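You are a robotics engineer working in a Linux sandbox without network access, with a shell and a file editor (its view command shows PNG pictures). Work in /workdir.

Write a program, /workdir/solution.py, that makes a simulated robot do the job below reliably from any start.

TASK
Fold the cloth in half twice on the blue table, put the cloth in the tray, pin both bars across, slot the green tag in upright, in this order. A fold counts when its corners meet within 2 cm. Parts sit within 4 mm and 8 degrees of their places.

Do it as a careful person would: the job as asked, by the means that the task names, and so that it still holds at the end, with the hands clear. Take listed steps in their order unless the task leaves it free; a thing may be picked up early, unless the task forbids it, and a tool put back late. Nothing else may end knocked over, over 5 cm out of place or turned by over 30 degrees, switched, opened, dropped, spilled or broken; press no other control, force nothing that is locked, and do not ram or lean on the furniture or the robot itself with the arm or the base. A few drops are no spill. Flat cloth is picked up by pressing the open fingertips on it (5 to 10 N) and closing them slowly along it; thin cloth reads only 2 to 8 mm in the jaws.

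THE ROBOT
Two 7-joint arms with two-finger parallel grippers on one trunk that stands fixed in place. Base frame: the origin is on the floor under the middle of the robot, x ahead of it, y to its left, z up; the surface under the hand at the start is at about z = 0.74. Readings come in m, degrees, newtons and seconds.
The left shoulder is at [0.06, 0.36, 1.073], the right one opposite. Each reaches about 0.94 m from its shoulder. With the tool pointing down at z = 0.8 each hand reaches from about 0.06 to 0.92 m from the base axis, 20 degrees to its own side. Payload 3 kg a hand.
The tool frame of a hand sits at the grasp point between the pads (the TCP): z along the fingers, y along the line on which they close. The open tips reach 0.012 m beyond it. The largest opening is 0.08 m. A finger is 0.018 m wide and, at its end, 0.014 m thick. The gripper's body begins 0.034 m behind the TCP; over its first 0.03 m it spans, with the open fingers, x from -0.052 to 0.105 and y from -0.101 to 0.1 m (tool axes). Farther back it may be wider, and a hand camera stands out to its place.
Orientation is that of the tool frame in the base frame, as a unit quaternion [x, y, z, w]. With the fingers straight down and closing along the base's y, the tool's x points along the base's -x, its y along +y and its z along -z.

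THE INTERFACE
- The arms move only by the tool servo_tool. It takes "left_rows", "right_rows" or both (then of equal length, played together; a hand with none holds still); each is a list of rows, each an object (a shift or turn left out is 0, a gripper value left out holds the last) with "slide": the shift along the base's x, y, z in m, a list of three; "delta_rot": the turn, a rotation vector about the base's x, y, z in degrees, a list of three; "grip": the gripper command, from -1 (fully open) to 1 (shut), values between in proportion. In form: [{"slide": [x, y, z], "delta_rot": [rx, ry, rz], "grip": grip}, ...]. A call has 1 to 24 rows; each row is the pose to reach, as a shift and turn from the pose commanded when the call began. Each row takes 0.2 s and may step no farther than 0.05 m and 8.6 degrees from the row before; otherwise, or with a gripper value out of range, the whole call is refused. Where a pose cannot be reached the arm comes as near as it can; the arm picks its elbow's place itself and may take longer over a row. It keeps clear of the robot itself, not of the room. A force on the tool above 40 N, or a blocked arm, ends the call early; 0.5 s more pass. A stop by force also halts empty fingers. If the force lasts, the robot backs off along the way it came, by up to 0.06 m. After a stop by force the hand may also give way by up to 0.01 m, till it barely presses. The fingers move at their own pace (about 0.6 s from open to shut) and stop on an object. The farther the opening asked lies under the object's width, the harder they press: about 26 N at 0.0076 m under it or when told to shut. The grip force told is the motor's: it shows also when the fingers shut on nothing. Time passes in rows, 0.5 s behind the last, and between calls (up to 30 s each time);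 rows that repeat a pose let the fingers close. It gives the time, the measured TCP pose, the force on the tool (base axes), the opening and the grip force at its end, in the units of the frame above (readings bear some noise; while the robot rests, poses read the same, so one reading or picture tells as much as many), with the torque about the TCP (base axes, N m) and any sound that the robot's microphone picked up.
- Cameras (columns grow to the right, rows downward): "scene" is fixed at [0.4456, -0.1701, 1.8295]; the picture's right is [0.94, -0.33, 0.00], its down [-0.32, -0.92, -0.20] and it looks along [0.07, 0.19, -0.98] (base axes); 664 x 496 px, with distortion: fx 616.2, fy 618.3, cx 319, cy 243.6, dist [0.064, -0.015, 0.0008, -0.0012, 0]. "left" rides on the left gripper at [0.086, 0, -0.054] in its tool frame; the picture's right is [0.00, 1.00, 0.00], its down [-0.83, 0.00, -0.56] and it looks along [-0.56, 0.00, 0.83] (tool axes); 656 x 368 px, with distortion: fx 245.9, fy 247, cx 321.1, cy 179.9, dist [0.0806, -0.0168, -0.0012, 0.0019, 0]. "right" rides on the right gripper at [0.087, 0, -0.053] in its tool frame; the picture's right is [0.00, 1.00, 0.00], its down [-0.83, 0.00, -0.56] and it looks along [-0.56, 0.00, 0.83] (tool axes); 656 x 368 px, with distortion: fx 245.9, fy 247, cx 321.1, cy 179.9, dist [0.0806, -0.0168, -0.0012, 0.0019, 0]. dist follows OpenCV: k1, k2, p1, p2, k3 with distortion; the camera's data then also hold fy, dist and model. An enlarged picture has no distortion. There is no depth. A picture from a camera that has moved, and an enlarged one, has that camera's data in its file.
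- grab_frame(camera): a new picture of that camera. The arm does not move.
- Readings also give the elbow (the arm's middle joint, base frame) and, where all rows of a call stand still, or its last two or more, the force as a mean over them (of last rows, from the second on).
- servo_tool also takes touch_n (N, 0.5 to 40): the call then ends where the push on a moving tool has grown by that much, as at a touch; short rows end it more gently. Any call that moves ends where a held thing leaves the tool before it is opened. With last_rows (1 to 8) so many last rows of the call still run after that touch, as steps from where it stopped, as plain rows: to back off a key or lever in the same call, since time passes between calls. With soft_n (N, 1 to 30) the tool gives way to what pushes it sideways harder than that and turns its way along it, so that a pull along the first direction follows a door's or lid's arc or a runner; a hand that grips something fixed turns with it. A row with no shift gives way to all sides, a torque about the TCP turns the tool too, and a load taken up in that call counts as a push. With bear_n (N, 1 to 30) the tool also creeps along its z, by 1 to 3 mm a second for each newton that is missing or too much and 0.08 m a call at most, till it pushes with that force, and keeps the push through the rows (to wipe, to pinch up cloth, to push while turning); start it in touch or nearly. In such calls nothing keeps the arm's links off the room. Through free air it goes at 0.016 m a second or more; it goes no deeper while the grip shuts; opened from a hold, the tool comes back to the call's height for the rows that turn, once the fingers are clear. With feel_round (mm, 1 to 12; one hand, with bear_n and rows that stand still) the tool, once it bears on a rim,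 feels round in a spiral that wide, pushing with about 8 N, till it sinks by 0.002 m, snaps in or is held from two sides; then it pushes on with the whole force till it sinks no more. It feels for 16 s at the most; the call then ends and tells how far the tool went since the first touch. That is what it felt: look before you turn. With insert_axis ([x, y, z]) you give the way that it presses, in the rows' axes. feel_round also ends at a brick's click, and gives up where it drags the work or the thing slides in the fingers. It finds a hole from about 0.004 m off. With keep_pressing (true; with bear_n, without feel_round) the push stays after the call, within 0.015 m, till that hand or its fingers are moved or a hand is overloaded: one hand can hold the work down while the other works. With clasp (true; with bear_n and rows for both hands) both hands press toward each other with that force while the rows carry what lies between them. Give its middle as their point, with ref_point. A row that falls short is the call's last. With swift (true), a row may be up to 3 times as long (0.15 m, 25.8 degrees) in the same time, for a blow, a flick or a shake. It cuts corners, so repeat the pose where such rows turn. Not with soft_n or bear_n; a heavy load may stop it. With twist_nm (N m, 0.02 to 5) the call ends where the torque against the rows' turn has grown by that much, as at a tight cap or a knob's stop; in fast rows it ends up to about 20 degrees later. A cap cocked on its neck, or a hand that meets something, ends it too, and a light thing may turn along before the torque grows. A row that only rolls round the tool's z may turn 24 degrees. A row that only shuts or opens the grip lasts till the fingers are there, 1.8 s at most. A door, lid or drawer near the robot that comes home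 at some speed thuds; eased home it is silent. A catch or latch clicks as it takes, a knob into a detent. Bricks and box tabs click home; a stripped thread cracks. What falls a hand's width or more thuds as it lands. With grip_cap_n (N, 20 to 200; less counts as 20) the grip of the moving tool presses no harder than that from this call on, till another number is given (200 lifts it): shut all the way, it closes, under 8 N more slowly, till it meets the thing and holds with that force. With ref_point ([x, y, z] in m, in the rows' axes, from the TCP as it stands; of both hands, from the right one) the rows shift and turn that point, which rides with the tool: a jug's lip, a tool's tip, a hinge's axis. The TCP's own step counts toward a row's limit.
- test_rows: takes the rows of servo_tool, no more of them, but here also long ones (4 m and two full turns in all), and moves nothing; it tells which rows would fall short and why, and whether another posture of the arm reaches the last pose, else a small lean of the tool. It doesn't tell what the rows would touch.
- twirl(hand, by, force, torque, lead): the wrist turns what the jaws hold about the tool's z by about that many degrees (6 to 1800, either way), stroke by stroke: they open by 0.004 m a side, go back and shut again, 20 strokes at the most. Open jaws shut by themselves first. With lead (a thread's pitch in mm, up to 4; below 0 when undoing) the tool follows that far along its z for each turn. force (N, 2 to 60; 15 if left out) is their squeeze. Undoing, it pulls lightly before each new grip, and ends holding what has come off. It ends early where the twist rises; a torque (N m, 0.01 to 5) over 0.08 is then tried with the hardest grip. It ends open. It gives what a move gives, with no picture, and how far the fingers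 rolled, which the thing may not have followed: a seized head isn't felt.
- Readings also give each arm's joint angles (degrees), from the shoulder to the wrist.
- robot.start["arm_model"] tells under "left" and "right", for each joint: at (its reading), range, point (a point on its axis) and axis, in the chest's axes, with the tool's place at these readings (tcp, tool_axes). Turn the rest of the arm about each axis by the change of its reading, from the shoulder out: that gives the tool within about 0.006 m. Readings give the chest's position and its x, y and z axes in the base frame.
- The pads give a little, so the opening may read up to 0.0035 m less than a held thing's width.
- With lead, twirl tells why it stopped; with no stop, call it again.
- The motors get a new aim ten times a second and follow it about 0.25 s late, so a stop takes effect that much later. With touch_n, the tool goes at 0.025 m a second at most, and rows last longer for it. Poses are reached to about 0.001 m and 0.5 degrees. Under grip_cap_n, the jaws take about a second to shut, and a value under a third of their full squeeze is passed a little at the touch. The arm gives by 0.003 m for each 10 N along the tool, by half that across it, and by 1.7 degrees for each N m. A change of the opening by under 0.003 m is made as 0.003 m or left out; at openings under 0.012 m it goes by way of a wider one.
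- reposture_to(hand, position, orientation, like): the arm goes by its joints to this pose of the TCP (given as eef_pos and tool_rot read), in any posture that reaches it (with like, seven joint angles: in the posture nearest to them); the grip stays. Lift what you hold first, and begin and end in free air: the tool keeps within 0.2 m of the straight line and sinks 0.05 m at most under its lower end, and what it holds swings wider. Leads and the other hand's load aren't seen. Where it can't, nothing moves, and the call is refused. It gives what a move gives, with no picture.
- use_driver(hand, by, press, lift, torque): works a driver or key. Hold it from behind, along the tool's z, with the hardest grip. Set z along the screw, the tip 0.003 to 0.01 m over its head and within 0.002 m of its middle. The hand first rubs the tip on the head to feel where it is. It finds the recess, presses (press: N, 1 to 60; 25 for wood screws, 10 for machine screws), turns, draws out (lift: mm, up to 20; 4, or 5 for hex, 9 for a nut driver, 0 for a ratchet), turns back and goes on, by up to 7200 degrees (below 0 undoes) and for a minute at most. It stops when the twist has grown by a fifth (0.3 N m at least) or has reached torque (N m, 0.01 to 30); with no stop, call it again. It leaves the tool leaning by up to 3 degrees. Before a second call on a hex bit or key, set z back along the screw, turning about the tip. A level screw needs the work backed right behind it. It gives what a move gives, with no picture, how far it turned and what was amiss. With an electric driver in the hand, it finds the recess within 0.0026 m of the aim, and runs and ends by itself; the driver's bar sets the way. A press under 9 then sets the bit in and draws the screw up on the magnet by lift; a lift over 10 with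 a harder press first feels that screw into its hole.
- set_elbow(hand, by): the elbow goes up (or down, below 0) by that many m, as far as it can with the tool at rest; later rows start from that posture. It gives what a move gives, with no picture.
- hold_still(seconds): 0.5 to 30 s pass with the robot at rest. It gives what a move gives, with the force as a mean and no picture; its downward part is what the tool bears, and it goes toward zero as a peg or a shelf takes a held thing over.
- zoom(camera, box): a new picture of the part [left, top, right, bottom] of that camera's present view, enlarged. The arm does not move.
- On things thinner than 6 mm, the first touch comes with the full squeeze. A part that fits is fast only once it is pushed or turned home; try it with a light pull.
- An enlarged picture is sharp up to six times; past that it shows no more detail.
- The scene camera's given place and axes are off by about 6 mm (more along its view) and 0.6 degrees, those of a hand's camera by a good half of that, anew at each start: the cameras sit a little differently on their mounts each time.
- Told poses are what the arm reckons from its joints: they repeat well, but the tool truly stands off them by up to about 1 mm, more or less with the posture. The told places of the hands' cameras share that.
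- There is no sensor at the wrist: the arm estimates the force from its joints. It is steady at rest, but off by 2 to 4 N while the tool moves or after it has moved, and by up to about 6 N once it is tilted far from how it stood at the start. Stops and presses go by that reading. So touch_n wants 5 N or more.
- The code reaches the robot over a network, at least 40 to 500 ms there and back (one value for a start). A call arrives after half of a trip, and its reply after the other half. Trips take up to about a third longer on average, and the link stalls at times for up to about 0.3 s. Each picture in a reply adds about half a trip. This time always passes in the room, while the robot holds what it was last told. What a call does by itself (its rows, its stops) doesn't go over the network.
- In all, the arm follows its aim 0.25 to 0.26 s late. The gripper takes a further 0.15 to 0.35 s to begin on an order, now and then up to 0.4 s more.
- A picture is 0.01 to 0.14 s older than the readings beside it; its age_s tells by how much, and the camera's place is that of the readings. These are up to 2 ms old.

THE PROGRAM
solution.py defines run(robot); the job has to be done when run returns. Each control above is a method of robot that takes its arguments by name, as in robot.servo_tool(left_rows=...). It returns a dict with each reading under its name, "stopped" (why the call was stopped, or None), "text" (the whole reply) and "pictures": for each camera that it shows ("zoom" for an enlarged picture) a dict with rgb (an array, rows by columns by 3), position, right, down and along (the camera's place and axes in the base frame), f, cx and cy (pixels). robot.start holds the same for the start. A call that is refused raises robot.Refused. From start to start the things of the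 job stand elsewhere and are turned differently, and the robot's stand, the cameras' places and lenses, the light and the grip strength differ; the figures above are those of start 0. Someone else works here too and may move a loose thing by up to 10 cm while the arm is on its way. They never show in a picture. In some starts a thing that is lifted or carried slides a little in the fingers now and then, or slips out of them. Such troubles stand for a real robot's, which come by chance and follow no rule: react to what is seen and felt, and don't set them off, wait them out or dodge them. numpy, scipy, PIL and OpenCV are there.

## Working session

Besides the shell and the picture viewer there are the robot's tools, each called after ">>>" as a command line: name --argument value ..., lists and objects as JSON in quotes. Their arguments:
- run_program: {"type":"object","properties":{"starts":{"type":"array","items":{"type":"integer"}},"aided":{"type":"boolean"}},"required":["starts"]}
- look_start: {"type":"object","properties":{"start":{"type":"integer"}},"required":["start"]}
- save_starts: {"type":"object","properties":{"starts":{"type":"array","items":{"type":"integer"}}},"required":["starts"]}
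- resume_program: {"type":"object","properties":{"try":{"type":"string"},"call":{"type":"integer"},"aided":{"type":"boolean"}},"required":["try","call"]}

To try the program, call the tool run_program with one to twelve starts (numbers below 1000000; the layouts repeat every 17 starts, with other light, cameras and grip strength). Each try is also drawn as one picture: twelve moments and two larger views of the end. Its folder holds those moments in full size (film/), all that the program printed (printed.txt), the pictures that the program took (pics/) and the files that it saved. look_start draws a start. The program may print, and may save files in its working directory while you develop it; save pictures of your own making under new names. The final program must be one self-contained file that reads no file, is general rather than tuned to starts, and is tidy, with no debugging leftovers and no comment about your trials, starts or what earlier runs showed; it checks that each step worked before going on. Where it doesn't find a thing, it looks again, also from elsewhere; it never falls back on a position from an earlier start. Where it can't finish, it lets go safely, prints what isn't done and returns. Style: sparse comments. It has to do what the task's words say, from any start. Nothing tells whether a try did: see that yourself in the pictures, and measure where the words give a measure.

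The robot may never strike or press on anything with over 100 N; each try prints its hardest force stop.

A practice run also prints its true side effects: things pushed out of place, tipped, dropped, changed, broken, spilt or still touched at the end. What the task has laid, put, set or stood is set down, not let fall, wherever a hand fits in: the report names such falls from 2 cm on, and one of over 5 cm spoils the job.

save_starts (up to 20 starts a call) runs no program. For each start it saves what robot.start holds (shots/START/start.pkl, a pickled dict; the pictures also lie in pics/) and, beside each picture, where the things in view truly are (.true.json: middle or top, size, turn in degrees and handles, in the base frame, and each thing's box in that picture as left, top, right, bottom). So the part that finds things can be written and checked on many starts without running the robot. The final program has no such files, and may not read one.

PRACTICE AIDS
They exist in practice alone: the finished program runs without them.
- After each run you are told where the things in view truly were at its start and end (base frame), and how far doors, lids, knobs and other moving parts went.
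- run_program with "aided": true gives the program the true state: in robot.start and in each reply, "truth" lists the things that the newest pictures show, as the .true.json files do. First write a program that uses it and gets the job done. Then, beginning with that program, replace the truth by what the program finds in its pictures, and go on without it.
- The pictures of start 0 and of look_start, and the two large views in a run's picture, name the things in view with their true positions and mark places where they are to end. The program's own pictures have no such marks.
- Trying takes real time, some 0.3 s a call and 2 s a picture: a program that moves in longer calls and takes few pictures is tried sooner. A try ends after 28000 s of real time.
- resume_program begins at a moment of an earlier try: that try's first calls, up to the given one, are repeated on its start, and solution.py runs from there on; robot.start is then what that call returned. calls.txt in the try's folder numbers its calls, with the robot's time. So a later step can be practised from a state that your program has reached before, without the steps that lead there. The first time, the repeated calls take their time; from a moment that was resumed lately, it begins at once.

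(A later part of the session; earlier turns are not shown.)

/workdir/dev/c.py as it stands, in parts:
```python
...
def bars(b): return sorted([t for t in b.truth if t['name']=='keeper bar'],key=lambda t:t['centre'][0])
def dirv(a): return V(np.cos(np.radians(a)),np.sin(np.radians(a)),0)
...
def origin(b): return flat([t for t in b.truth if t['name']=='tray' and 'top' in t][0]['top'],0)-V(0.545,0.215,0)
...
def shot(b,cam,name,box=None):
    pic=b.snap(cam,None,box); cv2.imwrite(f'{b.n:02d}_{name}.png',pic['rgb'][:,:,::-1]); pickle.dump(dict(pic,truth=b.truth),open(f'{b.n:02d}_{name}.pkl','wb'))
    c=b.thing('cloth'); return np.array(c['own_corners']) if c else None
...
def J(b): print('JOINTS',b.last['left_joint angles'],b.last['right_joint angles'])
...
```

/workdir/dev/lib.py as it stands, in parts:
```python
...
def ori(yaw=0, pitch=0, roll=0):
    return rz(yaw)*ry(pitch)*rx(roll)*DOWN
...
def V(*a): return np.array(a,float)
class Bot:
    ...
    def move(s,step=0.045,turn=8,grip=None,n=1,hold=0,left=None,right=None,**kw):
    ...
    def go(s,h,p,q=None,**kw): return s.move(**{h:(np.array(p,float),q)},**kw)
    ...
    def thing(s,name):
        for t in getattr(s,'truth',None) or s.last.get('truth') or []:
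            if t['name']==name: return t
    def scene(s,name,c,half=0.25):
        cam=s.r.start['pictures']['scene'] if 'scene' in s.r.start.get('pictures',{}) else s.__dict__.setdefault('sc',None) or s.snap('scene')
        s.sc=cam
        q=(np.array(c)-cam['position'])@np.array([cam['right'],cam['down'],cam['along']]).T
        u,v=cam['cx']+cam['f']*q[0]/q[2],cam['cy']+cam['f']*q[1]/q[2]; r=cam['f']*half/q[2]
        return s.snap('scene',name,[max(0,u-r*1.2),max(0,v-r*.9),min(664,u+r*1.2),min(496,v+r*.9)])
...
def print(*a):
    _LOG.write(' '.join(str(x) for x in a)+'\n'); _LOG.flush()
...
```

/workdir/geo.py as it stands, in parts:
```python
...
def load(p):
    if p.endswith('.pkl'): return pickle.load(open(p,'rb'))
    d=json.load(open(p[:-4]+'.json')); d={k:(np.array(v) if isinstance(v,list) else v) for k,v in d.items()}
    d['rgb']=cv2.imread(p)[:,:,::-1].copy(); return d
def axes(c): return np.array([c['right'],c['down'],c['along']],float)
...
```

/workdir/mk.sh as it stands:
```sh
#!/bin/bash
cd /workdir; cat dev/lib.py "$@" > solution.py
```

View /workdir/view/a.png

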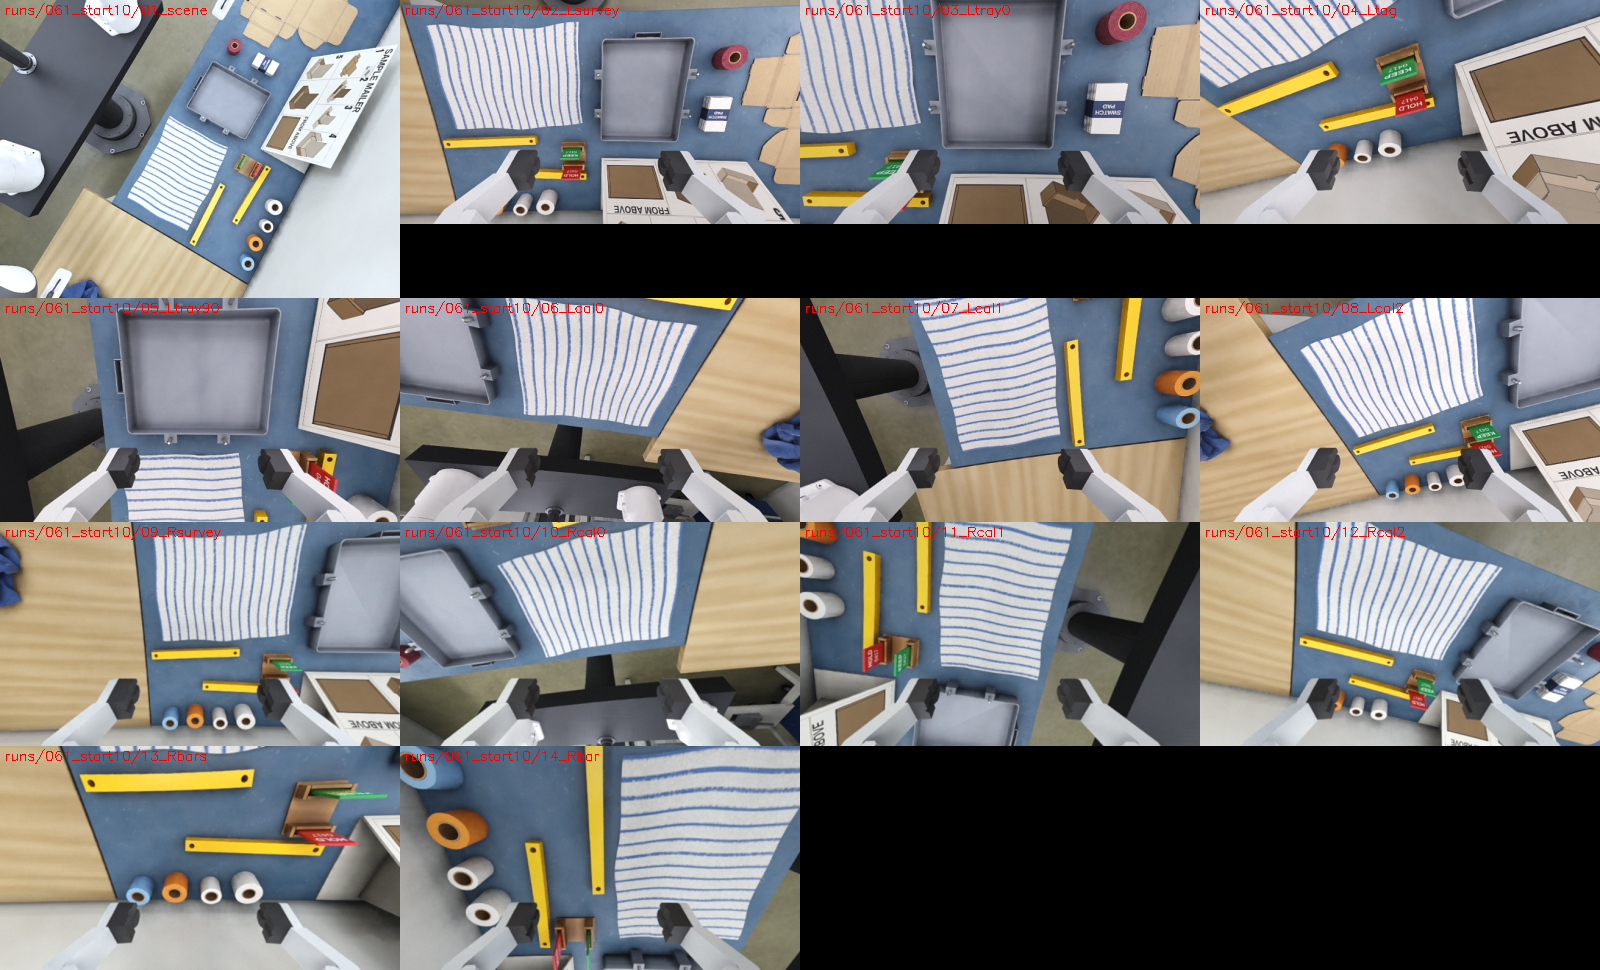

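View /workdir/view/b.png

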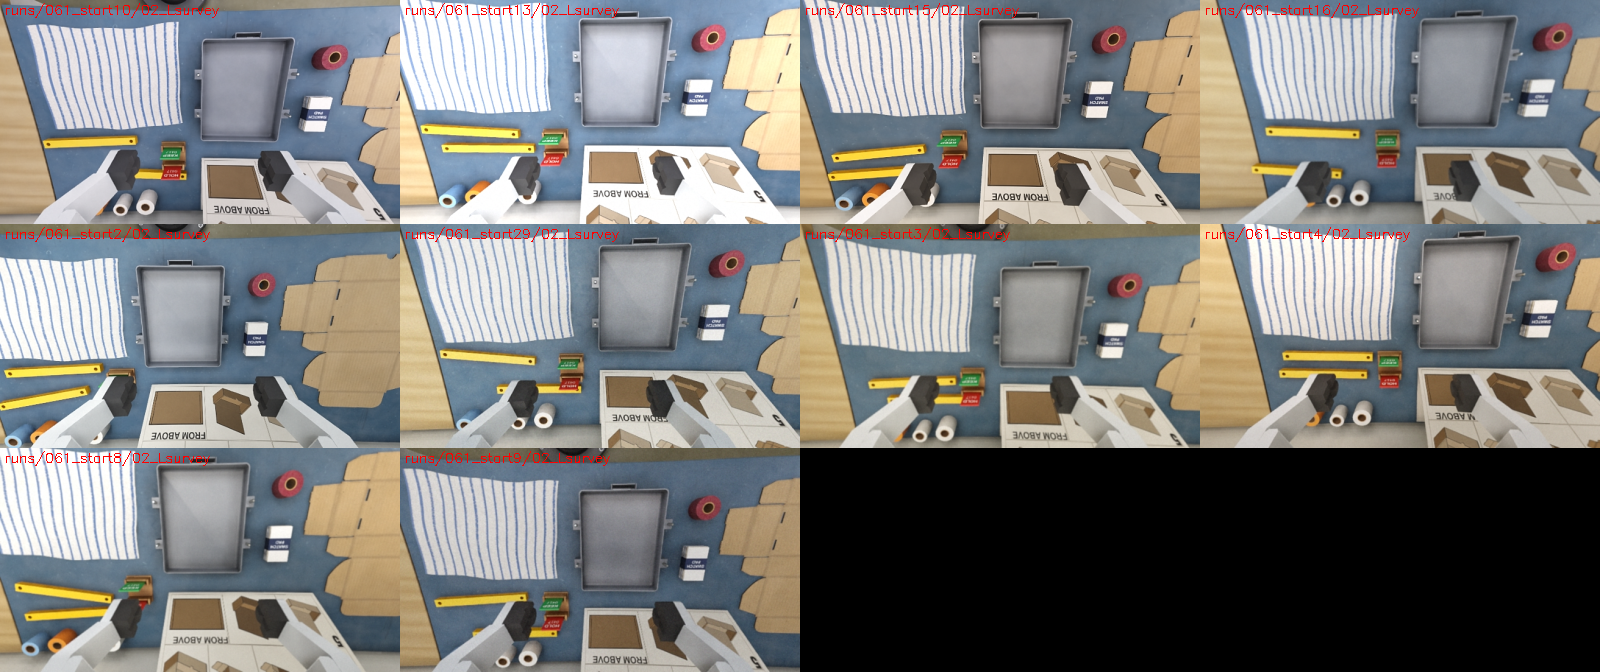

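```bash
mkdir -p /workdir/src; cd /workdir; cat > src/a_base.py <<'E'
"""Fold a cloth twice, lay it in the tray, pin both bars across it and slot the green tag in.

The second fold is made over one of the bars, which then carries the cloth to the tray.
"""
import cv2
import numpy as np
from scipy.ndimage import map_coordinates
from scipy.optimize import least_squares
from scipy.spatial.transform import Rotation

X, Y, Z = np.eye(3)
HANDS = ("left", "right")
SHOULDER = {"left": np.array([0.06, 0.36, 1.073]), "right": np.array([0.06, -0.36, 1.073])}
CAMERA = np.array([0.086, 0, -0.054])
CAMERA_TILT = 34
FINGER_ROW = 228

TABLE = 0.74
CLOTH = (0.26, 0.36)
BAR = (0.25, 0.022)
BAR_HEIGHT = 0.016
HOLE = 0.113
TRAY = (0.251, 0.201)
RIM = TABLE + 0.035
TAG = (0.05, 0.07)
TAG_TOP = TABLE + 0.075


class GiveUp(Exception):
    pass


def vec(*values):
    return np.array(values, float)


def unit(v):
    return v / np.linalg.norm(v)


def level(p, z):
    return vec(p[0], p[1], z)


def heading(yaw):
    return vec(np.cos(np.radians(yaw)), np.sin(np.radians(yaw)), 0)


def bearing(v):
    return float(np.degrees(np.arctan2(v[1], v[0])))


def wrap(angle, period=360):
    return (angle + period / 2) % period - period / 2


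def spin(axis, angle):
    return Rotation.from_rotvec(axis * angle, degrees=True)


def facing(yaw, pitch=0.0):
    """Fingers down and closing across `yaw`; the camera rides behind, and rises with `pitch`."""
    return spin(Z, yaw) * spin(Y, pitch + 180)


def opening(width):
    return float(np.clip(1 - width / 0.04, -1, 1))
E
cat > src/b_see.py <<'E'


class View:
    """A picture and its camera; `mount` corrects the camera's told turn (rad) and place (m)."""

    def __init__(self, picture, mount=np.zeros(6), rows=None):
        self.picture, self.rgb = picture, picture["rgb"][:rows].astype(np.float32)
        self.remount(mount)

    def remount(self, mount):
        told = np.array([self.picture[k] for k in ("right", "down", "along")], float)
        self.axes = Rotation.from_rotvec(mount[:3]).as_matrix() @ told
        self.eye = np.array(self.picture["position"], float) + mount[3:] @ told

    def project(self, points):
        c = self.picture
        k1, k2, p1, p2, k3 = c.get("dist", np.zeros(5))
        q = (points - self.eye) @ self.axes.T
        x, y = np.clip(np.moveaxis(q[..., :2] / np.maximum(q[..., 2:], 1e-6), -1, 0), -1.6, 1.6)
        r = x * x + y * y
        gain = 1 + r * (k1 + r * (k2 + r * k3))
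        return (c["cx"] + c["f"] * (x * gain + 2 * p1 * x * y + p2 * (r + 2 * x * x)),
                c["cy"] + c.get("fy", c["f"]) * (y * gain + 2 * p2 * x * y + p1 * (r + 2 * y * y)))

    def shows(self, points):
        u, v = self.project(points)
        return (u > 1) & (v > 1) & (u < self.rgb.shape[1] - 2) & (v < self.rgb.shape[0] - 2)


class Plan:
    """A view redrawn to scale on a plane: rows run along `first`, columns along `second`."""

    def __init__(self, view, centre, reach, step, first=X, second=None):
        self.centre, self.step, self.first = centre, step, first
        self.second = np.cross(Z, first) if second is None else second
        self.half = np.round(np.array(reach) / step).astype(int)
        self.points = self.at(*np.indices(2 * self.half + 1))
        u, v = (a.astype(np.float32) for a in view.project(self.points))
        self.rgb = np.maximum(cv2.remap(view.rgb, u, v, cv2.INTER_CUBIC, borderMode=cv2.BORDER_REPLICATE), 1)
        self.seen = view.shows(self.points)

    def at(self, row, column):
        return self.centre + self.step * (np.multiply.outer(row - self.half[0], self.first)
                                          + np.multiply.outer(column - self.half[1], self.second))

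    def blur(self, image, sigma):
        return cv2.GaussianBlur(image.astype(np.float32), (0, 0), sigma / self.step)

    def match(self, image, shape, reach, turns):
        """The best place and turn of a template shape(along, across), and its score."""
        span = np.arange(-int(reach / self.step), int(reach / self.step) + 1) * self.step
        a, b = np.meshgrid(span, span, indexing="ij")
        image = (image * self.seen).astype(np.float32)
        best = None
        for turn in turns:
            c, s, _ = heading(turn)
            kernel = shape(c * a + s * b, c * b - s * a).astype(np.float32)
            score = cv2.filter2D(image, -1, kernel / np.abs(kernel).sum(), borderType=cv2.BORDER_CONSTANT)
            if best is None or score.max() > best[2]:
                best = (self.at(*np.unravel_index(score.argmax(), score.shape)),
                        bearing(self.first) + turn, float(score.max()))
        return best


def ramp(x, low, high):
    return np.clip((x - low) / (high - low), 0, 1)


def contrast(rgb, first, second):
    return (rgb[..., first] - rgb[..., second]) / (rgb[..., first] + rgb[..., second] + 8)


def blueness(rgb):
    return ramp(contrast(rgb, 2, 0), 0.08, 0.16)


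def yellowness(rgb):
    return ramp(contrast(rgb, 1, 2), 0.2, 0.36) * (np.abs(contrast(rgb, 0, 1) - 0.07) < 0.1)


def greenness(rgb):
    return ramp(np.minimum(contrast(rgb, 1, 0), contrast(rgb, 1, 2)), 0.05, 0.15)


def table_colour(plan):
    blue = plan.seen & (contrast(plan.rgb, 2, 0) > 0.14)
    return np.median(plan.rgb[blue if blue.any() else ...].reshape(-1, 3), axis=0)


def outside(a, b, size):
    """Signed distance from the outline of a centred rectangle."""
    return np.maximum(np.abs(a) - size[0] / 2, np.abs(b) - size[1] / 2)


def edge_shape(size, width):
    def shape(a, b):
        d = outside(a, b, size) / width
        return -d * np.exp(-d * d)
    return shape


def find_mount(views, middle, yaw):
    """The correction under which all views of the flat cloth agree, and their mismatch."""
    def mismatch(mount, layers, points):
        samples = []
        for view, layer in zip(views, layers):
            view.remount(mount)
            samples.append(map_coordinates(layer, view.project(points)[::-1], order=1, mode="nearest"))
        return np.concatenate([(samples[i] - samples[j])[shown[i] & shown[j]]
                               for i in range(len(views)) for j in range(i)])

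    points = Plan(views[0], level(middle, TABLE + 0.0015), np.array(CLOTH) / 2 + 0.016, 0.003, heading(yaw)).points
    shown = [view.shows(points) for view in views]
    mount, usual = np.zeros(6), np.repeat([0.006, 0.003], 3)
    for sigma in (4.0, 2.0, 1.0):
        layers = []
        for view in views:
            light = np.log(view.rgb[..., 0] + view.rgb[..., 2] + 10)
            layers.append(cv2.GaussianBlur(light, (0, 0), sigma) - cv2.GaussianBlur(light, (0, 0), 3 * sigma))
        mount = least_squares(lambda m: np.r_[mismatch(m, layers, points), 0.1 * m / usual], mount,
                              x_scale=usual, loss="soft_l1", f_scale=0.03, max_nfev=15).x
    return mount, float(np.std(mismatch(mount, layers, points)))
E
cat > t_cal.py <<'E'
import glob,pickle,time,sys
exec(open('src/a_base.py').read()+open('src/b_see.py').read())
np.set_printoptions(precision=2,suppress=True,linewidth=200)
M={}
for d in sorted(glob.glob('runs/061_*')):
    L=lambda n: pickle.load(open(glob.glob(f'{d}/*_{n}.pkl')[0],'rb'))
    c=[t for t in L('scene')['truth'] if t['name']=='cloth'][0]; k=np.array(c['own_corners']); yaw=bearing(k[0]+k[3]-k[1]-k[2])-90
    for h in 'LR':
        t=time.time(); vs=[View(L(h+'cal%d'%i),rows=FINGER_ROW) for i in range(3)]
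        m,e=find_mount(vs,k.mean(0),yaw); M[d,h]=m
        m2,e2=find_mount([View(L(h+n),rows=FINGER_ROW) for n in ('cal0','cal1','cal2','survey')],k.mean(0),yaw)
        print(d,h,np.degrees(m[:3]),m[3:]*1000,'%.3f'%e,'| d',np.degrees(m2-m)[:3],(m2-m)[3:]*1000,'%.1fs'%(time.time()-t))
pickle.dump(M,open('dev/mounts.pkl','wb'))
E
python t_cal.py
```

```text
runs/061_start10 L [ 0.6   0.4  -0.25] [ -0.48   9.48 -32.34] 0.021 | d [-0.08 -0.25  0.48] [-0.94 -5.82 34.53] 3.8s
runs/061_start10 R [ 0.28 -0.23  0.29] [ -2.04   7.91 -43.76] 0.018 | d [-0.11  0.22 -0.38] [ 1.26 -7.29 44.89] 4.9s
runs/061_start13 L [ 0.25 -0.12  0.03] [ -0.24   5.14 -39.67] 0.023 | d [ 0.08  0.22 -0.29] [ 1.1  -6.76 35.65] 4.7s
runs/061_start13 R [ 0.12 -0.19 -0.08] [  2.61   4.39 -32.93] 0.019 | d [-0.08  0.13 -0.2 ] [ 0.31 -5.59 35.36] 4.8s
runs/061_start15 L [-0.31 -0.05  0.1 ] [  0.52   3.38 -36.03] 0.020 | d [-0.06  0.07 -0.07] [ 0.4  -5.99 37.33] 4.3s
runs/061_start15 R [ 0.08 -0.15  0.38] [  0.19   5.81 -36.92] 0.019 | d [-0.04  0.03 -0.09] [ 0.14 -5.18 30.3 ] 4.8s
runs/061_start16 L [-0.02 -0.11 -0.35] [  4.82   2.74 -31.02] 0.019 | d [-0.05 -0.08 -0.03] [-0.96 -5.01 31.69] 4.4s
runs/061_start16 R [ 0.14 -0.25  0.36] [ -0.72   5.39 -30.97] 0.022 | d [-0.01  0.16 -0.31] [ 0.81 -4.91 27.4 ] 4.3s
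runs/061_start2 L [-0.27  0.01  0.28] [ -0.21   8.29 -26.03] 0.019 | d [ 0.01  0.01 -0.3 ] [ 1.18 -4.84 26.3 ] 4.4s
runs/061_start2 R [ 0.13 -0.34  0.07] [ -5.86   5.28 -25.19] 0.022 | d [-0.05  0.1  -0.27] [ 0.69 -4.22 25.07] 4.7s
runs/061_start29 L [-0.33 -0.14  0.15] [  2.73   3.29 -35.4 ] 0.022 | d [ 0.01  0.24 -0.37] [ 0.95 -4.67 26.98] 4.3s
runs/061_start29 R [ 0.06 -0.26  0.12] [ -5.18  10.53 -42.38] 0.022 | d [-0.05 -0.06  0.12] [ 0.41 -8.07 44.93] 4.7s
runs/061_start3 L [-0.15 -0.22  0.23] [  0.64   9.54 -45.69] 0.019 | d [-0.03  0.14 -0.21] [ 0.58 -7.14 40.2 ] 4.6s
runs/061_start3 R [ 0.    0.01 -0.04] [ -2.09   5.84 -29.43] 0.021 | d [-0.05  0.14 -0.35] [ 0.6  -4.03 24.09] 4.7s
runs/061_start4 L [ 0.46 -0.    0.12] [  1.48  11.47 -49.77] 0.019 | d [-0.04  0.22 -0.08] [ 1.12 -8.55 47.08] 4.2s
runs/061_start4 R [-0.19 -0.29 -0.33] [  2.98   7.96 -31.49] 0.022 | d [-0.02  0.07 -0.05] [ 0.09 -6.28 34.75] 4.4s
runs/061_start8 L [ 0.12  0.17 -0.07] [ -0.98  10.16 -41.28] 0.021 | d [-0.05  0.02 -0.11] [ 0.08 -7.04 39.16] 4.3s
runs/061_start8 R [-0.07 -0.11  0.42] [ -4.53   3.87 -29.1 ] 0.021 | d [-0.01  0.34 -0.7 ] [ 1.68 -4.45 24.9 ] 4.3s
runs/061_start9 L [0.14 0.03 0.28] [  1.4    9.07 -42.5 ] 0.021 | d [-0.08  0.06 -0.5 ] [-0.44 -7.35 42.95] 4.3s
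runs/061_start9 R [0.03 0.03 0.09] [ -2.37   4.65 -29.14] 0.023 | d [-0.05  0.   -0.12] [-0.02 -3.14 19.74] 4.8s
```

```bash
cd /workdir; python - <<'E'
s=open('src/b_see.py').read()
i=s.index('def find_mount')
s=s[:i]+'''def find_mount(views, middle, yaw):
    """The camera correction under which all views of the flat cloth agree, and their mismatch."""
    def mismatch(mount):
        samples = []
        for view, plan, layer, (eye, axes) in zip(views, plans, layers, told):
            view.remount(mount)
            rays = (points - view.eye) @ view.axes.T @ axes
            hits = eye + rays * (middle[2] - eye[2]) / rays[:, 2:]
            samples.append(map_coordinates(layer, plan.index(hits), order=1, mode="nearest"))
        return np.concatenate([(samples[i] - samples[j])[shown[i] & shown[j]]
                               for i in range(len(views)) for j in range(i)])

    middle, half = level(middle, TABLE + 0.002), np.array(CLOTH) / 2
    told = [(view.eye, view.axes) for view in views]
    plans = [Plan(view, middle, half + 0.05, 0.001, heading(yaw)) for view in views]
    lights = [np.log(plan.rgb[..., 0] + plan.rgb[..., 2] + 10) for plan in plans]
    grid = (slice(35, -35, 3),) * 2
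    points = plans[0].points[grid].reshape(-1, 3)
    shown = [(plan.blur(plan.seen, 0.008) > 0.97)[grid].ravel() for plan in plans]
    mount, usual = np.zeros(6), np.repeat([0.006, 0.003], 3)
    for sigma in (0.012, 0.005, 0.002):
        layers = [plan.blur(light, sigma) - plan.blur(light, 2.5 * sigma) for plan, light in zip(plans, lights)]
        layers = [layer / layer[grid].ravel()[seen].std() for layer, seen in zip(layers, shown)]
        mount = least_squares(lambda m: np.r_[mismatch(m), m / usual], mount, x_scale=usual,
                              loss="soft_l1", f_scale=0.5, max_nfev=12).x
    return mount, float(np.std(mismatch(mount)))
'''
s=s.replace('''    def blur(self''','''    def index(self, points):
        return [(points - self.centre) @ axis / self.step + half
                for axis, half in zip((self.first, self.second), self.half)]

    def blur(self''')
open('src/b_see.py','w').write(s)
E
cat > dev/d1.py <<'E'
CAM=V(0.086,0,-0.054)
def viewpose(t,yaw,pitch,dist):
    q=ori(yaw,pitch); a=np.radians(20-pitch); d=dirv(yaw)*np.sin(a)-Z*np.cos(a)
    return t-d*dist-q.apply(CAM),q
def view(b,h,name,t,yaw,pitch,dist):
    b.move(**{h:viewpose(t,yaw,pitch,dist)},hold=2); J(b); shot(b,h,name)
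def run(robot):
    b=Bot(robot)
    b.move(left=(V(0.45,0.45,1.05),ori(0,10)),right=(V(0.45,-0.5,1.05),ori(0,10)),grip=-1)
    shot(b,'scene','scene'); T=b.truth; O=origin(b); c=V(*b.thing('cloth')['centre'])
    tag=O+V(0.705,0.03,0.815); tray=O+V(0.545,0.215,0.775); bs=[V(*t['centre']) for t in bars(b)]
    view(b,'left','Ltray0',tray,0,20,0.33)
    view(b,'left','Ltag',tag,-60,0,0.19)
    view(b,'left','Ltray90',tray,-90,20,0.3)
    for i,(yaw,p,d,o) in enumerate([(-90,10,0.2,V(0,0.12,0)),(-160,-5,0.27,0),(0,15,0.42,0)]): view(b,'left','Lcal%d'%i,c+o,yaw,p,d)
    b.go('left',V(0.45,0.45,1.05),ori(0,10))
    for i,(yaw,p,d,o) in enumerate([(90,10,0.2,V(0,-0.12,0)),(160,-5,0.27,0),(0,15,0.42,0)]): view(b,'right','Rcal%d'%i,c+o,yaw,p,d)
    view(b,'right','Rbar0',bs[0],0,5,0.24)
    view(b,'right','Rbar1',bs[1],0,-5,0.24)
E
./mk.sh dev/c.py dev/d1.py
```

```text
(no output)
```

>>> run_program --starts '[2,13,10,4,26,42]' --aided true

```text
start 2: the program ran to its end; ended at 48 s after 25 calls; force stops 0; side effects: none; picture: runs/062_start2/film.png
truly, at the start (base frame, m): cloth middle [0.58, -0.229, 0.741], its own corners [[0.445, -0.042, 0.741], [0.446, -0.402, 0.742], [0.706, -0.411, 0.741], [0.705, -0.051, 0.741]], 100% lying open; blue table top [0.699, 0.215, 0.74], turned -90.0 degrees; tray top [0.595, 0.115, 0.744], turned -90.0 degrees; keeper bar middle [0.741, -0.248, 0.748], turned -88.0 degrees; keeper bar middle [0.829, -0.295, 0.748], turned 100.0 degrees; green tag middle [0.755, -0.07, 0.78], turned -90.0 degrees; brown mailer front wall middle [0.477, 0.61, 0.741], turned to 0.0 degrees (shut 90.0, open 0.0); brown mailer right front ear middle [0.478, 0.482, 0.741], turned to -0.0 degrees (shut 90.0, open 0.0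); brown mailer middle [0.57, 0.61, 0.741], turned -90.0 degrees; brown mailer left front ear middle [0.478, 0.739, 0.741], turned to -0.0 degrees (shut 90.0, open 0.0); brown mailer right outer wall middle [0.57, 0.478, 0.741], turned to 0.0 degrees (shut 90.0, open 0.0); brown mailer right wall top middle [0.57, 0.445, 0.741], turned to 0.0 degrees (shut 90.0, open 0.0); brown mailer left outer wall middle [0.57, 0.743, 0.741], turned to 0.0 degrees (shut 90.0, open 0.0); brown mailer right inner wall middle [0.57, 0.414, 0.741], turned to 0.0 degrees (shut 90.0, open 0.0); brown mailer back wall middle [0.663, 0.61, 0.741], turned to -0.0 degrees (shut 90.0, open 0.0); brown mailer left wall top middle [0.57, 0.775, 0.741], turned to 0.0 degrees (shut 90.0, open 0.0)
truly, at the end (base frame, m): cloth middle [0.58, -0.229, 0.741], its own corners [[0.445, -0.042, 0.741], [0.446, -0.402, 0.742], [0.706, -0.411, 0.741], [0.705, -0.051, 0.741]], 100% lying open; blue table top [0.699, 0.215, 0.74], turned -90.0 degrees; tray top [0.595, 0.115, 0.744], turned -90.0 degrees; keeper bar middle [0.741, -0.248, 0.748], turned -88.0 degrees; keeper bar middle [0.829, -0.295, 0.748], turned 100.0 degrees; green tag middle [0.755, -0.07, 0.78], turned -90.0 degrees; label roll middle [0.94, -0.305, 0.76], turned 90.0 degrees; label roll middle [0.948, -0.23, 0.76], turned 90.0 degrees; label roll middle [0.948, -0.38, 0.76], turned 90.0 degrees; label roll middle [0.94, -0.155, 0.76], turned 90.0 degrees; red tag middle [0.815, -0.07, 0.78], turned -90.0 degrees; binding roll middle [0.51, 0.315, 0.756], turned 90.0 degrees; swatch pad middle [0.65, 0.315, 0.752], turned -180.0 degrees
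truly, parts that move: brown mailer front wall turns from 90 (shut) to 0 (open) degrees: 0 at the start, 0 to 0 on the way, 0 at the end; brown mailer right front ear turns from 90 (shut) to 0 (open) degrees: -0 at the start, -0 to -0 on the way, -0 at the end; brown mailer left front ear turns from 90 (shut) to 0 (open) degrees: -0 at the start, -0 to -0 on the way, -0 at the end; brown mailer right outer wall turns from 90 (shut) to 0 (open) degrees: 0 at the start, 0 to 0 on the way, 0 at the end; brown mailer right wall top turns from 90 (shut) to 0 (open) degrees: 0 at the start, 0 to 0 on the way, 0 at the end; brown mailer left outer wall turns from 90 (shut) to 0 (open) degrees: 0 at the start, 0 to 0 on the way, 0 at the end; brown mailer right inner wall turns from 90 (shut) to 0 (open) degrees: 0 at the start, 0 to 0 on the way, 0 at the end; brown mailer back wall turns from 90 (shut) to 0 (open) degrees: -0 at the start, -0 to -0 on the way, -0 at the end

start 13: the program ran to its end; ended at 49 s after 25 calls; force stops 0; side effects: none; picture: runs/062_start13/film.png
truly, at the start (base frame, m): cloth middle [0.51, -0.157, 0.741], its own corners [[0.377, 0.031, 0.741], [0.375, -0.329, 0.742], [0.635, -0.339, 0.741], [0.637, 0.02, 0.741]], 100% lying open; blue table top [0.649, 0.315, 0.74], turned -90.0 degrees; tray top [0.545, 0.215, 0.744], turned -90.0 degrees; keeper bar middle [0.697, -0.198, 0.748], turned -94.0 degrees; keeper bar middle [0.748, -0.159, 0.748], turned -92.0 degrees; green tag middle [0.705, 0.03, 0.78], turned -90.0 degrees; tray middle [0.539, 0.215, 0.767], turned -90.0 degrees; leaflet middle [0.843, 0.325, 0.873], turned -90.0 degrees; red tag middle [0.765, 0.03, 0.78], turned -90.0 degrees; swatch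 pad middle [0.6, 0.415, 0.752], turned -180.0 degrees; binding roll middle [0.46, 0.415, 0.756], turned 90.0 degrees; brown mailer right inner wall middle [0.52, 0.514, 0.741], turned to 0.0 degrees (shut 90.0, open 0.0); brown mailer right wall top middle [0.52, 0.545, 0.741], turned to 0.0 degrees (shut 90.0, open 0.0)
truly, at the end (base frame, m): cloth middle [0.51, -0.157, 0.741], its own corners [[0.377, 0.031, 0.741], [0.375, -0.329, 0.742], [0.635, -0.339, 0.741], [0.637, 0.02, 0.741]], 100% lying open; blue table top [0.649, 0.315, 0.74], turned -90.0 degrees; tray top [0.545, 0.215, 0.744], turned -90.0 degrees; keeper bar middle [0.697, -0.198, 0.748], turned -94.0 degrees; keeper bar middle [0.748, -0.159, 0.748], turned -92.0 degrees; green tag middle [0.705, 0.03, 0.78], turned -90.0 degrees; label roll middle [0.89, -0.205, 0.76], turned 90.0 degrees; label roll middle [0.898, -0.13, 0.76], turned 90.0 degrees; red tag middle [0.765, 0.03, 0.78], turned -90.0 degrees; label roll middle [0.89, -0.055, 0.76], turned 90.0 degrees; label roll middle [0.898, -0.28, 0.76], turned 90.0 degrees; binding roll middle [0.46, 0.415, 0.756], turned 90.0 degrees; brown mailer right inner wall middle [0.52, 0.514, 0.741], turned to 0.0 degrees (shut 90.0, open 0.0); brown mailer right wall top middle [0.52, 0.545, 0.741], turned to 0.0 degrees (shut 90.0, open 0.0); swatch pad middle [0.6, 0.415, 0.752], turned -180.0 degrees; brown mailer right front ear middle [0.428, 0.582, 0.741], turned to -0.0 degrees (shut 90.0, open 0.0)
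truly, parts that move: brown mailer right inner wall turns from 90 (shut) to 0 (open) degrees: 0 at the start, 0 to 0 on the way, 0 at the end; brown mailer right wall top turns from 90 (shut) to 0 (open) degrees: 0 at the start, 0 to 0 on the way, 0 at the end; brown mailer right outer wall turns from 90 (shut) to 0 (open) degrees: 0 at the start, 0 to 0 on the way, 0 at the end; brown mailer right back ear turns from 90 (shut) to 0 (open) degrees: 0 at the start, 0 to 0 on the way, 0 at the end; brown mailer front wall turns from 90 (shut) to 0 (open) degrees: 0 at the start, 0 to 0 on the way, 0 at the end; brown mailer right lid wing turns from 90 (shut) to 0 (open) degrees: 0 at the start, 0 to 0 on the way, 0 at the end; brown mailer right front ear turns from 90 (shut) to 0 (open) degrees: -0 at the start, -0 to -0 on the way, -0 at the end

start 10: the program ran to its end; ended at 45 s after 25 calls; force stops 0; side effects: none; picture: runs/062_start10/film.png
truly, at the start (base frame, m): cloth middle [0.568, -0.076, 0.741], its own corners [[0.424, 0.103, 0.741], [0.443, -0.256, 0.742], [0.703, -0.251, 0.741], [0.684, 0.108, 0.741]], 100% lying open; blue table top [0.699, 0.365, 0.74], turned -90.0 degrees; tray top [0.595, 0.265, 0.744], turned -90.0 degrees; keeper bar middle [0.739, -0.153, 0.748], turned -88.0 degrees; keeper bar middle [0.849, -0.006, 0.748], turned -92.0 degrees; green tag middle [0.755, 0.08, 0.78], turned -90.0 degrees; tray middle [0.589, 0.265, 0.767], turned -90.0 degrees; leaflet middle [0.893, 0.375, 0.873], turned -90.0 degrees; swatch pad middle [0.65, 0.465, 0.752], turned -180.0 degrees; red tag middle [0.815, 0.08, 0.78], turned -90.0 degrees; brown mailer right inner wall middle [0.57, 0.563, 0.741],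 turned to 0.0 degrees (shut 90.0, open 0.0)
truly, at the end (base frame, m): cloth middle [0.568, -0.076, 0.741], its own corners [[0.424, 0.103, 0.741], [0.443, -0.256, 0.742], [0.703, -0.251, 0.741], [0.684, 0.108, 0.741]], 100% lying open; blue table top [0.699, 0.365, 0.74], turned -90.0 degrees; tray top [0.595, 0.265, 0.744], turned -90.0 degrees; keeper bar middle [0.739, -0.153, 0.748], turned -88.0 degrees; keeper bar middle [0.849, -0.006, 0.748], turned -92.0 degrees; green tag middle [0.755, 0.08, 0.78], turned -90.0 degrees; red tag middle [0.815, 0.08, 0.78], turned -90.0 degrees; label roll middle [0.94, -0.005, 0.76], turned 90.0 degrees; label roll middle [0.948, -0.08, 0.76], turned 90.0 degrees; label roll middle [0.94, -0.155, 0.76], turned 90.0 degrees; label roll middle [0.948, -0.23, 0.76], turned 90.0 degrees; binding roll middle [0.51, 0.465, 0.756], turned 90.0 degrees; brown mailer right inner wall middle [0.57, 0.563, 0.741], turned to 0.0 degrees (shut 90.0, open 0.0); swatch pad middle [0.65, 0.465, 0.752], turned -180.0 degrees; brown mailer right front ear middle [0.478, 0.632, 0.741], turned to -0.0 degrees (shut 90.0, open 0.0); brown mailer right wall top middle [0.57, 0.595, 0.741], turned to 0.0 degrees (shut 90.0, open 0.0)
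truly, parts that move: brown mailer right inner wall turns from 90 (shut) to 0 (open) degrees: 0 at the start, 0 to 0 on the way, 0 at the end; brown mailer right wall top turns from 90 (shut) to 0 (open) degrees: 0 at the start, 0 to 0 on the way, 0 at the end; brown mailer right outer wall turns from 90 (shut) to 0 (open) degrees: 0 at the start, 0 to 0 on the way, 0 at the end; brown mailer right back ear turns from 90 (shut) to 0 (open) degrees: 0 at the start, 0 to 0 on the way, 0 at the end; brown mailer right front ear turns from 90 (shut) to 0 (open) degrees: -0 at the start, -0 to -0 on the way, -0 at the end; brown mailer front wall turns from 90 (shut) to 0 (open) degrees: 0 at the start, 0 to 0 on the way, 0 at the end

start 4: the program ran to its end; ended at 42 s after 25 calls; force stops 0; side effects: none; picture: runs/062_start4/film.png
truly, at the start (base frame, m): cloth middle [0.523, -0.036, 0.741], its own corners [[0.398, 0.158, 0.741], [0.38, -0.202, 0.742], [0.639, -0.224, 0.741], [0.657, 0.135, 0.741]], 100% lying open; blue table top [0.649, 0.415, 0.74], turned -90.0 degrees; tray top [0.545, 0.315, 0.744], turned -90.0 degrees; keeper bar middle [0.705, -0.045, 0.748], turned -92.0 degrees; keeper bar middle [0.76, -0.064, 0.748], turned -92.0 degrees; green tag middle [0.705, 0.13, 0.78], turned -90.0 degrees; tray middle [0.539, 0.315, 0.767], turned -90.0 degrees; swatch pad middle [0.6, 0.515, 0.752], turned -180.0 degrees; binding roll middle [0.46, 0.515, 0.756], turned 90.0 degrees; leaflet middle [0.843, 0.425, 0.873], turned -90.0 degrees; red tag middle [0.765, 0.13, 0.78], turned -90.0 degrees; brown mailer right inner wall middle [0.52, 0.614, 0.741], turned to 0.0 degrees (shut 90.0, open 0.0); brown mailer right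 wall top middle [0.52, 0.645, 0.741], turned to 0.0 degrees (shut 90.0, open 0.0); brown mailer right outer wall middle [0.52, 0.678, 0.741], turned to 0.0 degrees (shut 90.0, open 0.0); brown mailer right back ear middle [0.611, 0.682, 0.741], turned to 0.0 degrees (shut 90.0, open 0.0); label roll middle [0.898, -0.18, 0.76], turned 90.0 degrees
truly, at the end (base frame, m): cloth middle [0.523, -0.036, 0.741], its own corners [[0.398, 0.158, 0.741], [0.38, -0.202, 0.742], [0.639, -0.224, 0.741], [0.657, 0.135, 0.741]], 100% lying open; blue table top [0.649, 0.415, 0.74], turned -90.0 degrees; tray top [0.545, 0.315, 0.744], turned -90.0 degrees; keeper bar middle [0.705, -0.045, 0.748], turned -92.0 degrees; keeper bar middle [0.76, -0.064, 0.748], turned -92.0 degrees; green tag middle [0.705, 0.13, 0.78], turned -90.0 degrees; label roll middle [0.89, -0.105, 0.76], turned 90.0 degrees; label roll middle [0.898, -0.03, 0.76], turned 90.0 degrees; red tag middle [0.765, 0.13, 0.78], turned -90.0 degrees; label roll middle [0.89, 0.045, 0.76], turned 90.0 degrees; label roll middle [0.898, -0.18, 0.76], turned 90.0 degrees; binding roll middle [0.46, 0.515, 0.756], turned 90.0 degrees; swatch pad middle [0.6, 0.515, 0.752], turned -180.0 degrees; tray middle [0.539, 0.315, 0.767], turned -90.0 degrees; brown mailer right inner wall middle [0.52, 0.614, 0.741], turned to 0.0 degrees (shut 90.0, open 0.0); brown mailer right wall top middle [0.52, 0.645, 0.741], turned to 0.0 degrees (shut 90.0, open 0.0)
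truly, parts that move: brown mailer right inner wall turns from 90 (shut) to 0 (open) degrees: 0 at the start, 0 to 0 on the way, 0 at the end; brown mailer right wall top turns from 90 (shut) to 0 (open) degrees: 0 at the start, 0 to 0 on the way, 0 at the end; brown mailer right outer wall turns from 90 (shut) to 0 (open) degrees: 0 at the start, 0 to 0 on the way, 0 at the end; brown mailer right back ear turns from 90 (shut) to 0 (open) degrees: 0 at the start, 0 to 0 on the way, 0 at the end; brown mailer right front ear turns from 90 (shut) to 0 (open) degrees: -0 at the start, -0 to -0 on the way, -0 at the end

start 26: the program ran to its end; ended at 44 s after 25 calls; force stops 0; side effects: none; picture: runs/062_start26/film.png
truly, at the start (base frame, m): cloth middle [0.566, -0.136, 0.741], its own corners [[0.44, 0.057, 0.741], [0.424, -0.303, 0.742], [0.683, -0.323, 0.741], [0.699, 0.036, 0.741]], 100% lying open; blue table top [0.699, 0.315, 0.74], turned -90.0 degrees; tray top [0.595, 0.215, 0.744], turned -90.0 degrees; keeper bar middle [0.76, -0.179, 0.748], turned -87.0 degrees; keeper bar middle [0.876, -0.097, 0.748], turned -90.0 degrees; green tag middle [0.755, 0.03, 0.78], turned -90.0 degrees; tray middle [0.589, 0.215, 0.767], turned -90.0 degrees; binding roll middle [0.51, 0.415, 0.756], turned 90.0 degrees; swatch pad middle [0.65, 0.415, 0.752], turned -180.0 degrees; brown mailer right inner wall middle [0.57, 0.514, 0.741], turned to 0.0 degrees (shut 90.0, open 0.0); leaflet middle [0.893, 0.325, 0.873], turned -90.0 degrees; brown mailer right wall top middle [0.57, 0.545, 0.741], turned to 0.0 degrees (shut 90.0, open 0.0); red tag middle [0.815, 0.03, 0.78], turned -90.0 degrees; brown mailer right outer wall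 middle [0.57, 0.578, 0.741], turned to 0.0 degrees (shut 90.0, open 0.0); brown mailer right front ear middle [0.478, 0.582, 0.741], turned to -0.0 degrees (shut 90.0, open 0.0); brown mailer right back ear middle [0.662, 0.582, 0.741], turned to 0.0 degrees (shut 90.0, open 0.0)
truly, at the end (base frame, m): cloth middle [0.566, -0.136, 0.741], its own corners [[0.44, 0.057, 0.741], [0.424, -0.303, 0.742], [0.683, -0.323, 0.741], [0.699, 0.036, 0.741]], 100% lying open; blue table top [0.699, 0.315, 0.74], turned -90.0 degrees; tray top [0.595, 0.215, 0.744], turned -90.0 degrees; keeper bar middle [0.76, -0.179, 0.748], turned -87.0 degrees; keeper bar middle [0.876, -0.097, 0.748], turned -90.0 degrees; green tag middle [0.755, 0.03, 0.78], turned -90.0 degrees; label roll middle [0.948, -0.13, 0.76], turned 90.0 degrees; label roll middle [0.94, -0.055, 0.76], turned 90.0 degrees; label roll middle [0.94, -0.205, 0.76], turned 90.0 degrees; red tag middle [0.815, 0.03, 0.78], turned -90.0 degrees; label roll middle [0.948, -0.28, 0.76], turned 90.0 degrees; binding roll middle [0.51, 0.415, 0.756], turned 90.0 degrees; brown mailer right front ear middle [0.478, 0.582, 0.741], turned to -0.0 degrees (shut 90.0, open 0.0); brown mailer right inner wall middle [0.57, 0.514, 0.741], turned to 0.0 degrees (shut 90.0, open 0.0); brown mailer right wall top middle [0.57, 0.545, 0.741], turned to 0.0 degrees (shut 90.0, open 0.0); brown mailer right outer wall middle [0.57, 0.578, 0.741], turned to 0.0 degrees (shut 90.0, open 0.0)
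truly, parts that move: brown mailer right inner wall turns from 90 (shut) to 0 (open) degrees: 0 at the start, 0 to 0 on the way, 0 at the end; brown mailer right wall top turns from 90 (shut) to 0 (open) degrees: 0 at the start, 0 to 0 on the way, 0 at the end; brown mailer right outer wall turns from 90 (shut) to 0 (open) degrees: 0 at the start, 0 to 0 on the way, 0 at the end; brown mailer right front ear turns from 90 (shut) to 0 (open) degrees: -0 at the start, -0 to -0 on the way, -0 at the end; brown mailer right back ear turns from 90 (shut) to 0 (open) degrees: 0 at the start, 0 to 0 on the way, 0 at the end; brown mailer front wall turns from 90 (shut) to 0 (open) degrees: 0 at the start, 0 to 0 on the way, 0 at the end

start 42: the program ran to its end; ended at 45 s after 25 calls; force stops 0; side effects: none; picture: runs/062_start42/film.png
truly, at the start (base frame, m): cloth middle [0.508, -0.187, 0.741], its own corners [[0.381, 0.005, 0.741], [0.367, -0.355, 0.742], [0.626, -0.373, 0.741], [0.64, -0.014, 0.741]], 100% lying open; blue table top [0.649, 0.265, 0.74], turned -90.0 degrees; tray top [0.545, 0.165, 0.744], turned -90.0 degrees; keeper bar middle [0.807, -0.222, 0.748], turned -88.0 degrees; keeper bar middle [0.74, -0.225, 0.748], turned -100.0 degrees; green tag middle [0.705, -0.02, 0.78], turned -90.0 degrees; tray middle [0.539, 0.165, 0.767], turned -90.0 degrees; binding roll middle [0.46, 0.365, 0.756], turned 90.0 degrees; swatch pad middle [0.6, 0.365, 0.752], turned -180.0 degrees; leaflet middle [0.843, 0.275, 0.873], turned -90.0 degrees; red tag middle [0.765, -0.02, 0.78], turned -90.0 degrees
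truly, at the end (base frame, m): cloth middle [0.508, -0.187, 0.741], its own corners [[0.381, 0.005, 0.741], [0.367, -0.355, 0.742], [0.626, -0.373, 0.741], [0.64, -0.014, 0.741]], 100% lying open; blue table top [0.649, 0.265, 0.74], turned -90.0 degrees; tray top [0.545, 0.165, 0.744], turned -90.0 degrees; keeper bar middle [0.807, -0.222, 0.748], turned -88.0 degrees; keeper bar middle [0.74, -0.225, 0.748], turned -100.0 degrees; green tag middle [0.705, -0.02, 0.78], turned -90.0 degrees; label roll middle [0.89, -0.255, 0.76], turned 90.0 degrees; label roll middle [0.898, -0.18, 0.76], turned 90.0 degrees; label roll middle [0.898, -0.33, 0.76], turned 90.0 degrees; label roll middle [0.89, -0.105, 0.76], turned 90.0 degrees; red tag middle [0.765, -0.02, 0.78], turned -90.0 degrees; binding roll middle [0.46, 0.365, 0.756], turned 90.0 degrees; brown mailer right inner wall middle [0.52, 0.464, 0.741], turned to 0.0 degrees (shut 90.0, open 0.0); brown mailer right wall top middle [0.52, 0.495, 0.741], turned to 0.0 degrees (shut 90.0, open 0.0); brown mailer right front ear middle [0.428, 0.532, 0.741], turned to -0.0 degrees (shut 90.0, open 0.0); brown mailer right outer wall middle [0.52, 0.528, 0.741], turned to 0.0 degrees (shut 90.0, open 0.0)
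truly, parts that move: brown mailer right inner wall turns from 90 (shut) to 0 (open) degrees: 0 at the start, 0 to 0 on the way, 0 at the end; brown mailer right wall top turns from 90 (shut) to 0 (open) degrees: 0 at the start, 0 to 0 on the way, 0 at the end; brown mailer right front ear turns from 90 (shut) to 0 (open) degrees: -0 at the start, -0 to -0 on the way, -0 at the end; brown mailer right outer wall turns from 90 (shut) to 0 (open) degrees: 0 at the start, 0 to 0 on the way, 0 at the end; brown mailer right back ear turns from 90 (shut) to 0 (open) degrees: 0 at the start, 0 to 0 on the way, 0 at the end; brown mailer front wall turns from 90 (shut) to 0 (open) degrees: 0 at the start, 0 to 0 on the way, 0 at the end
```

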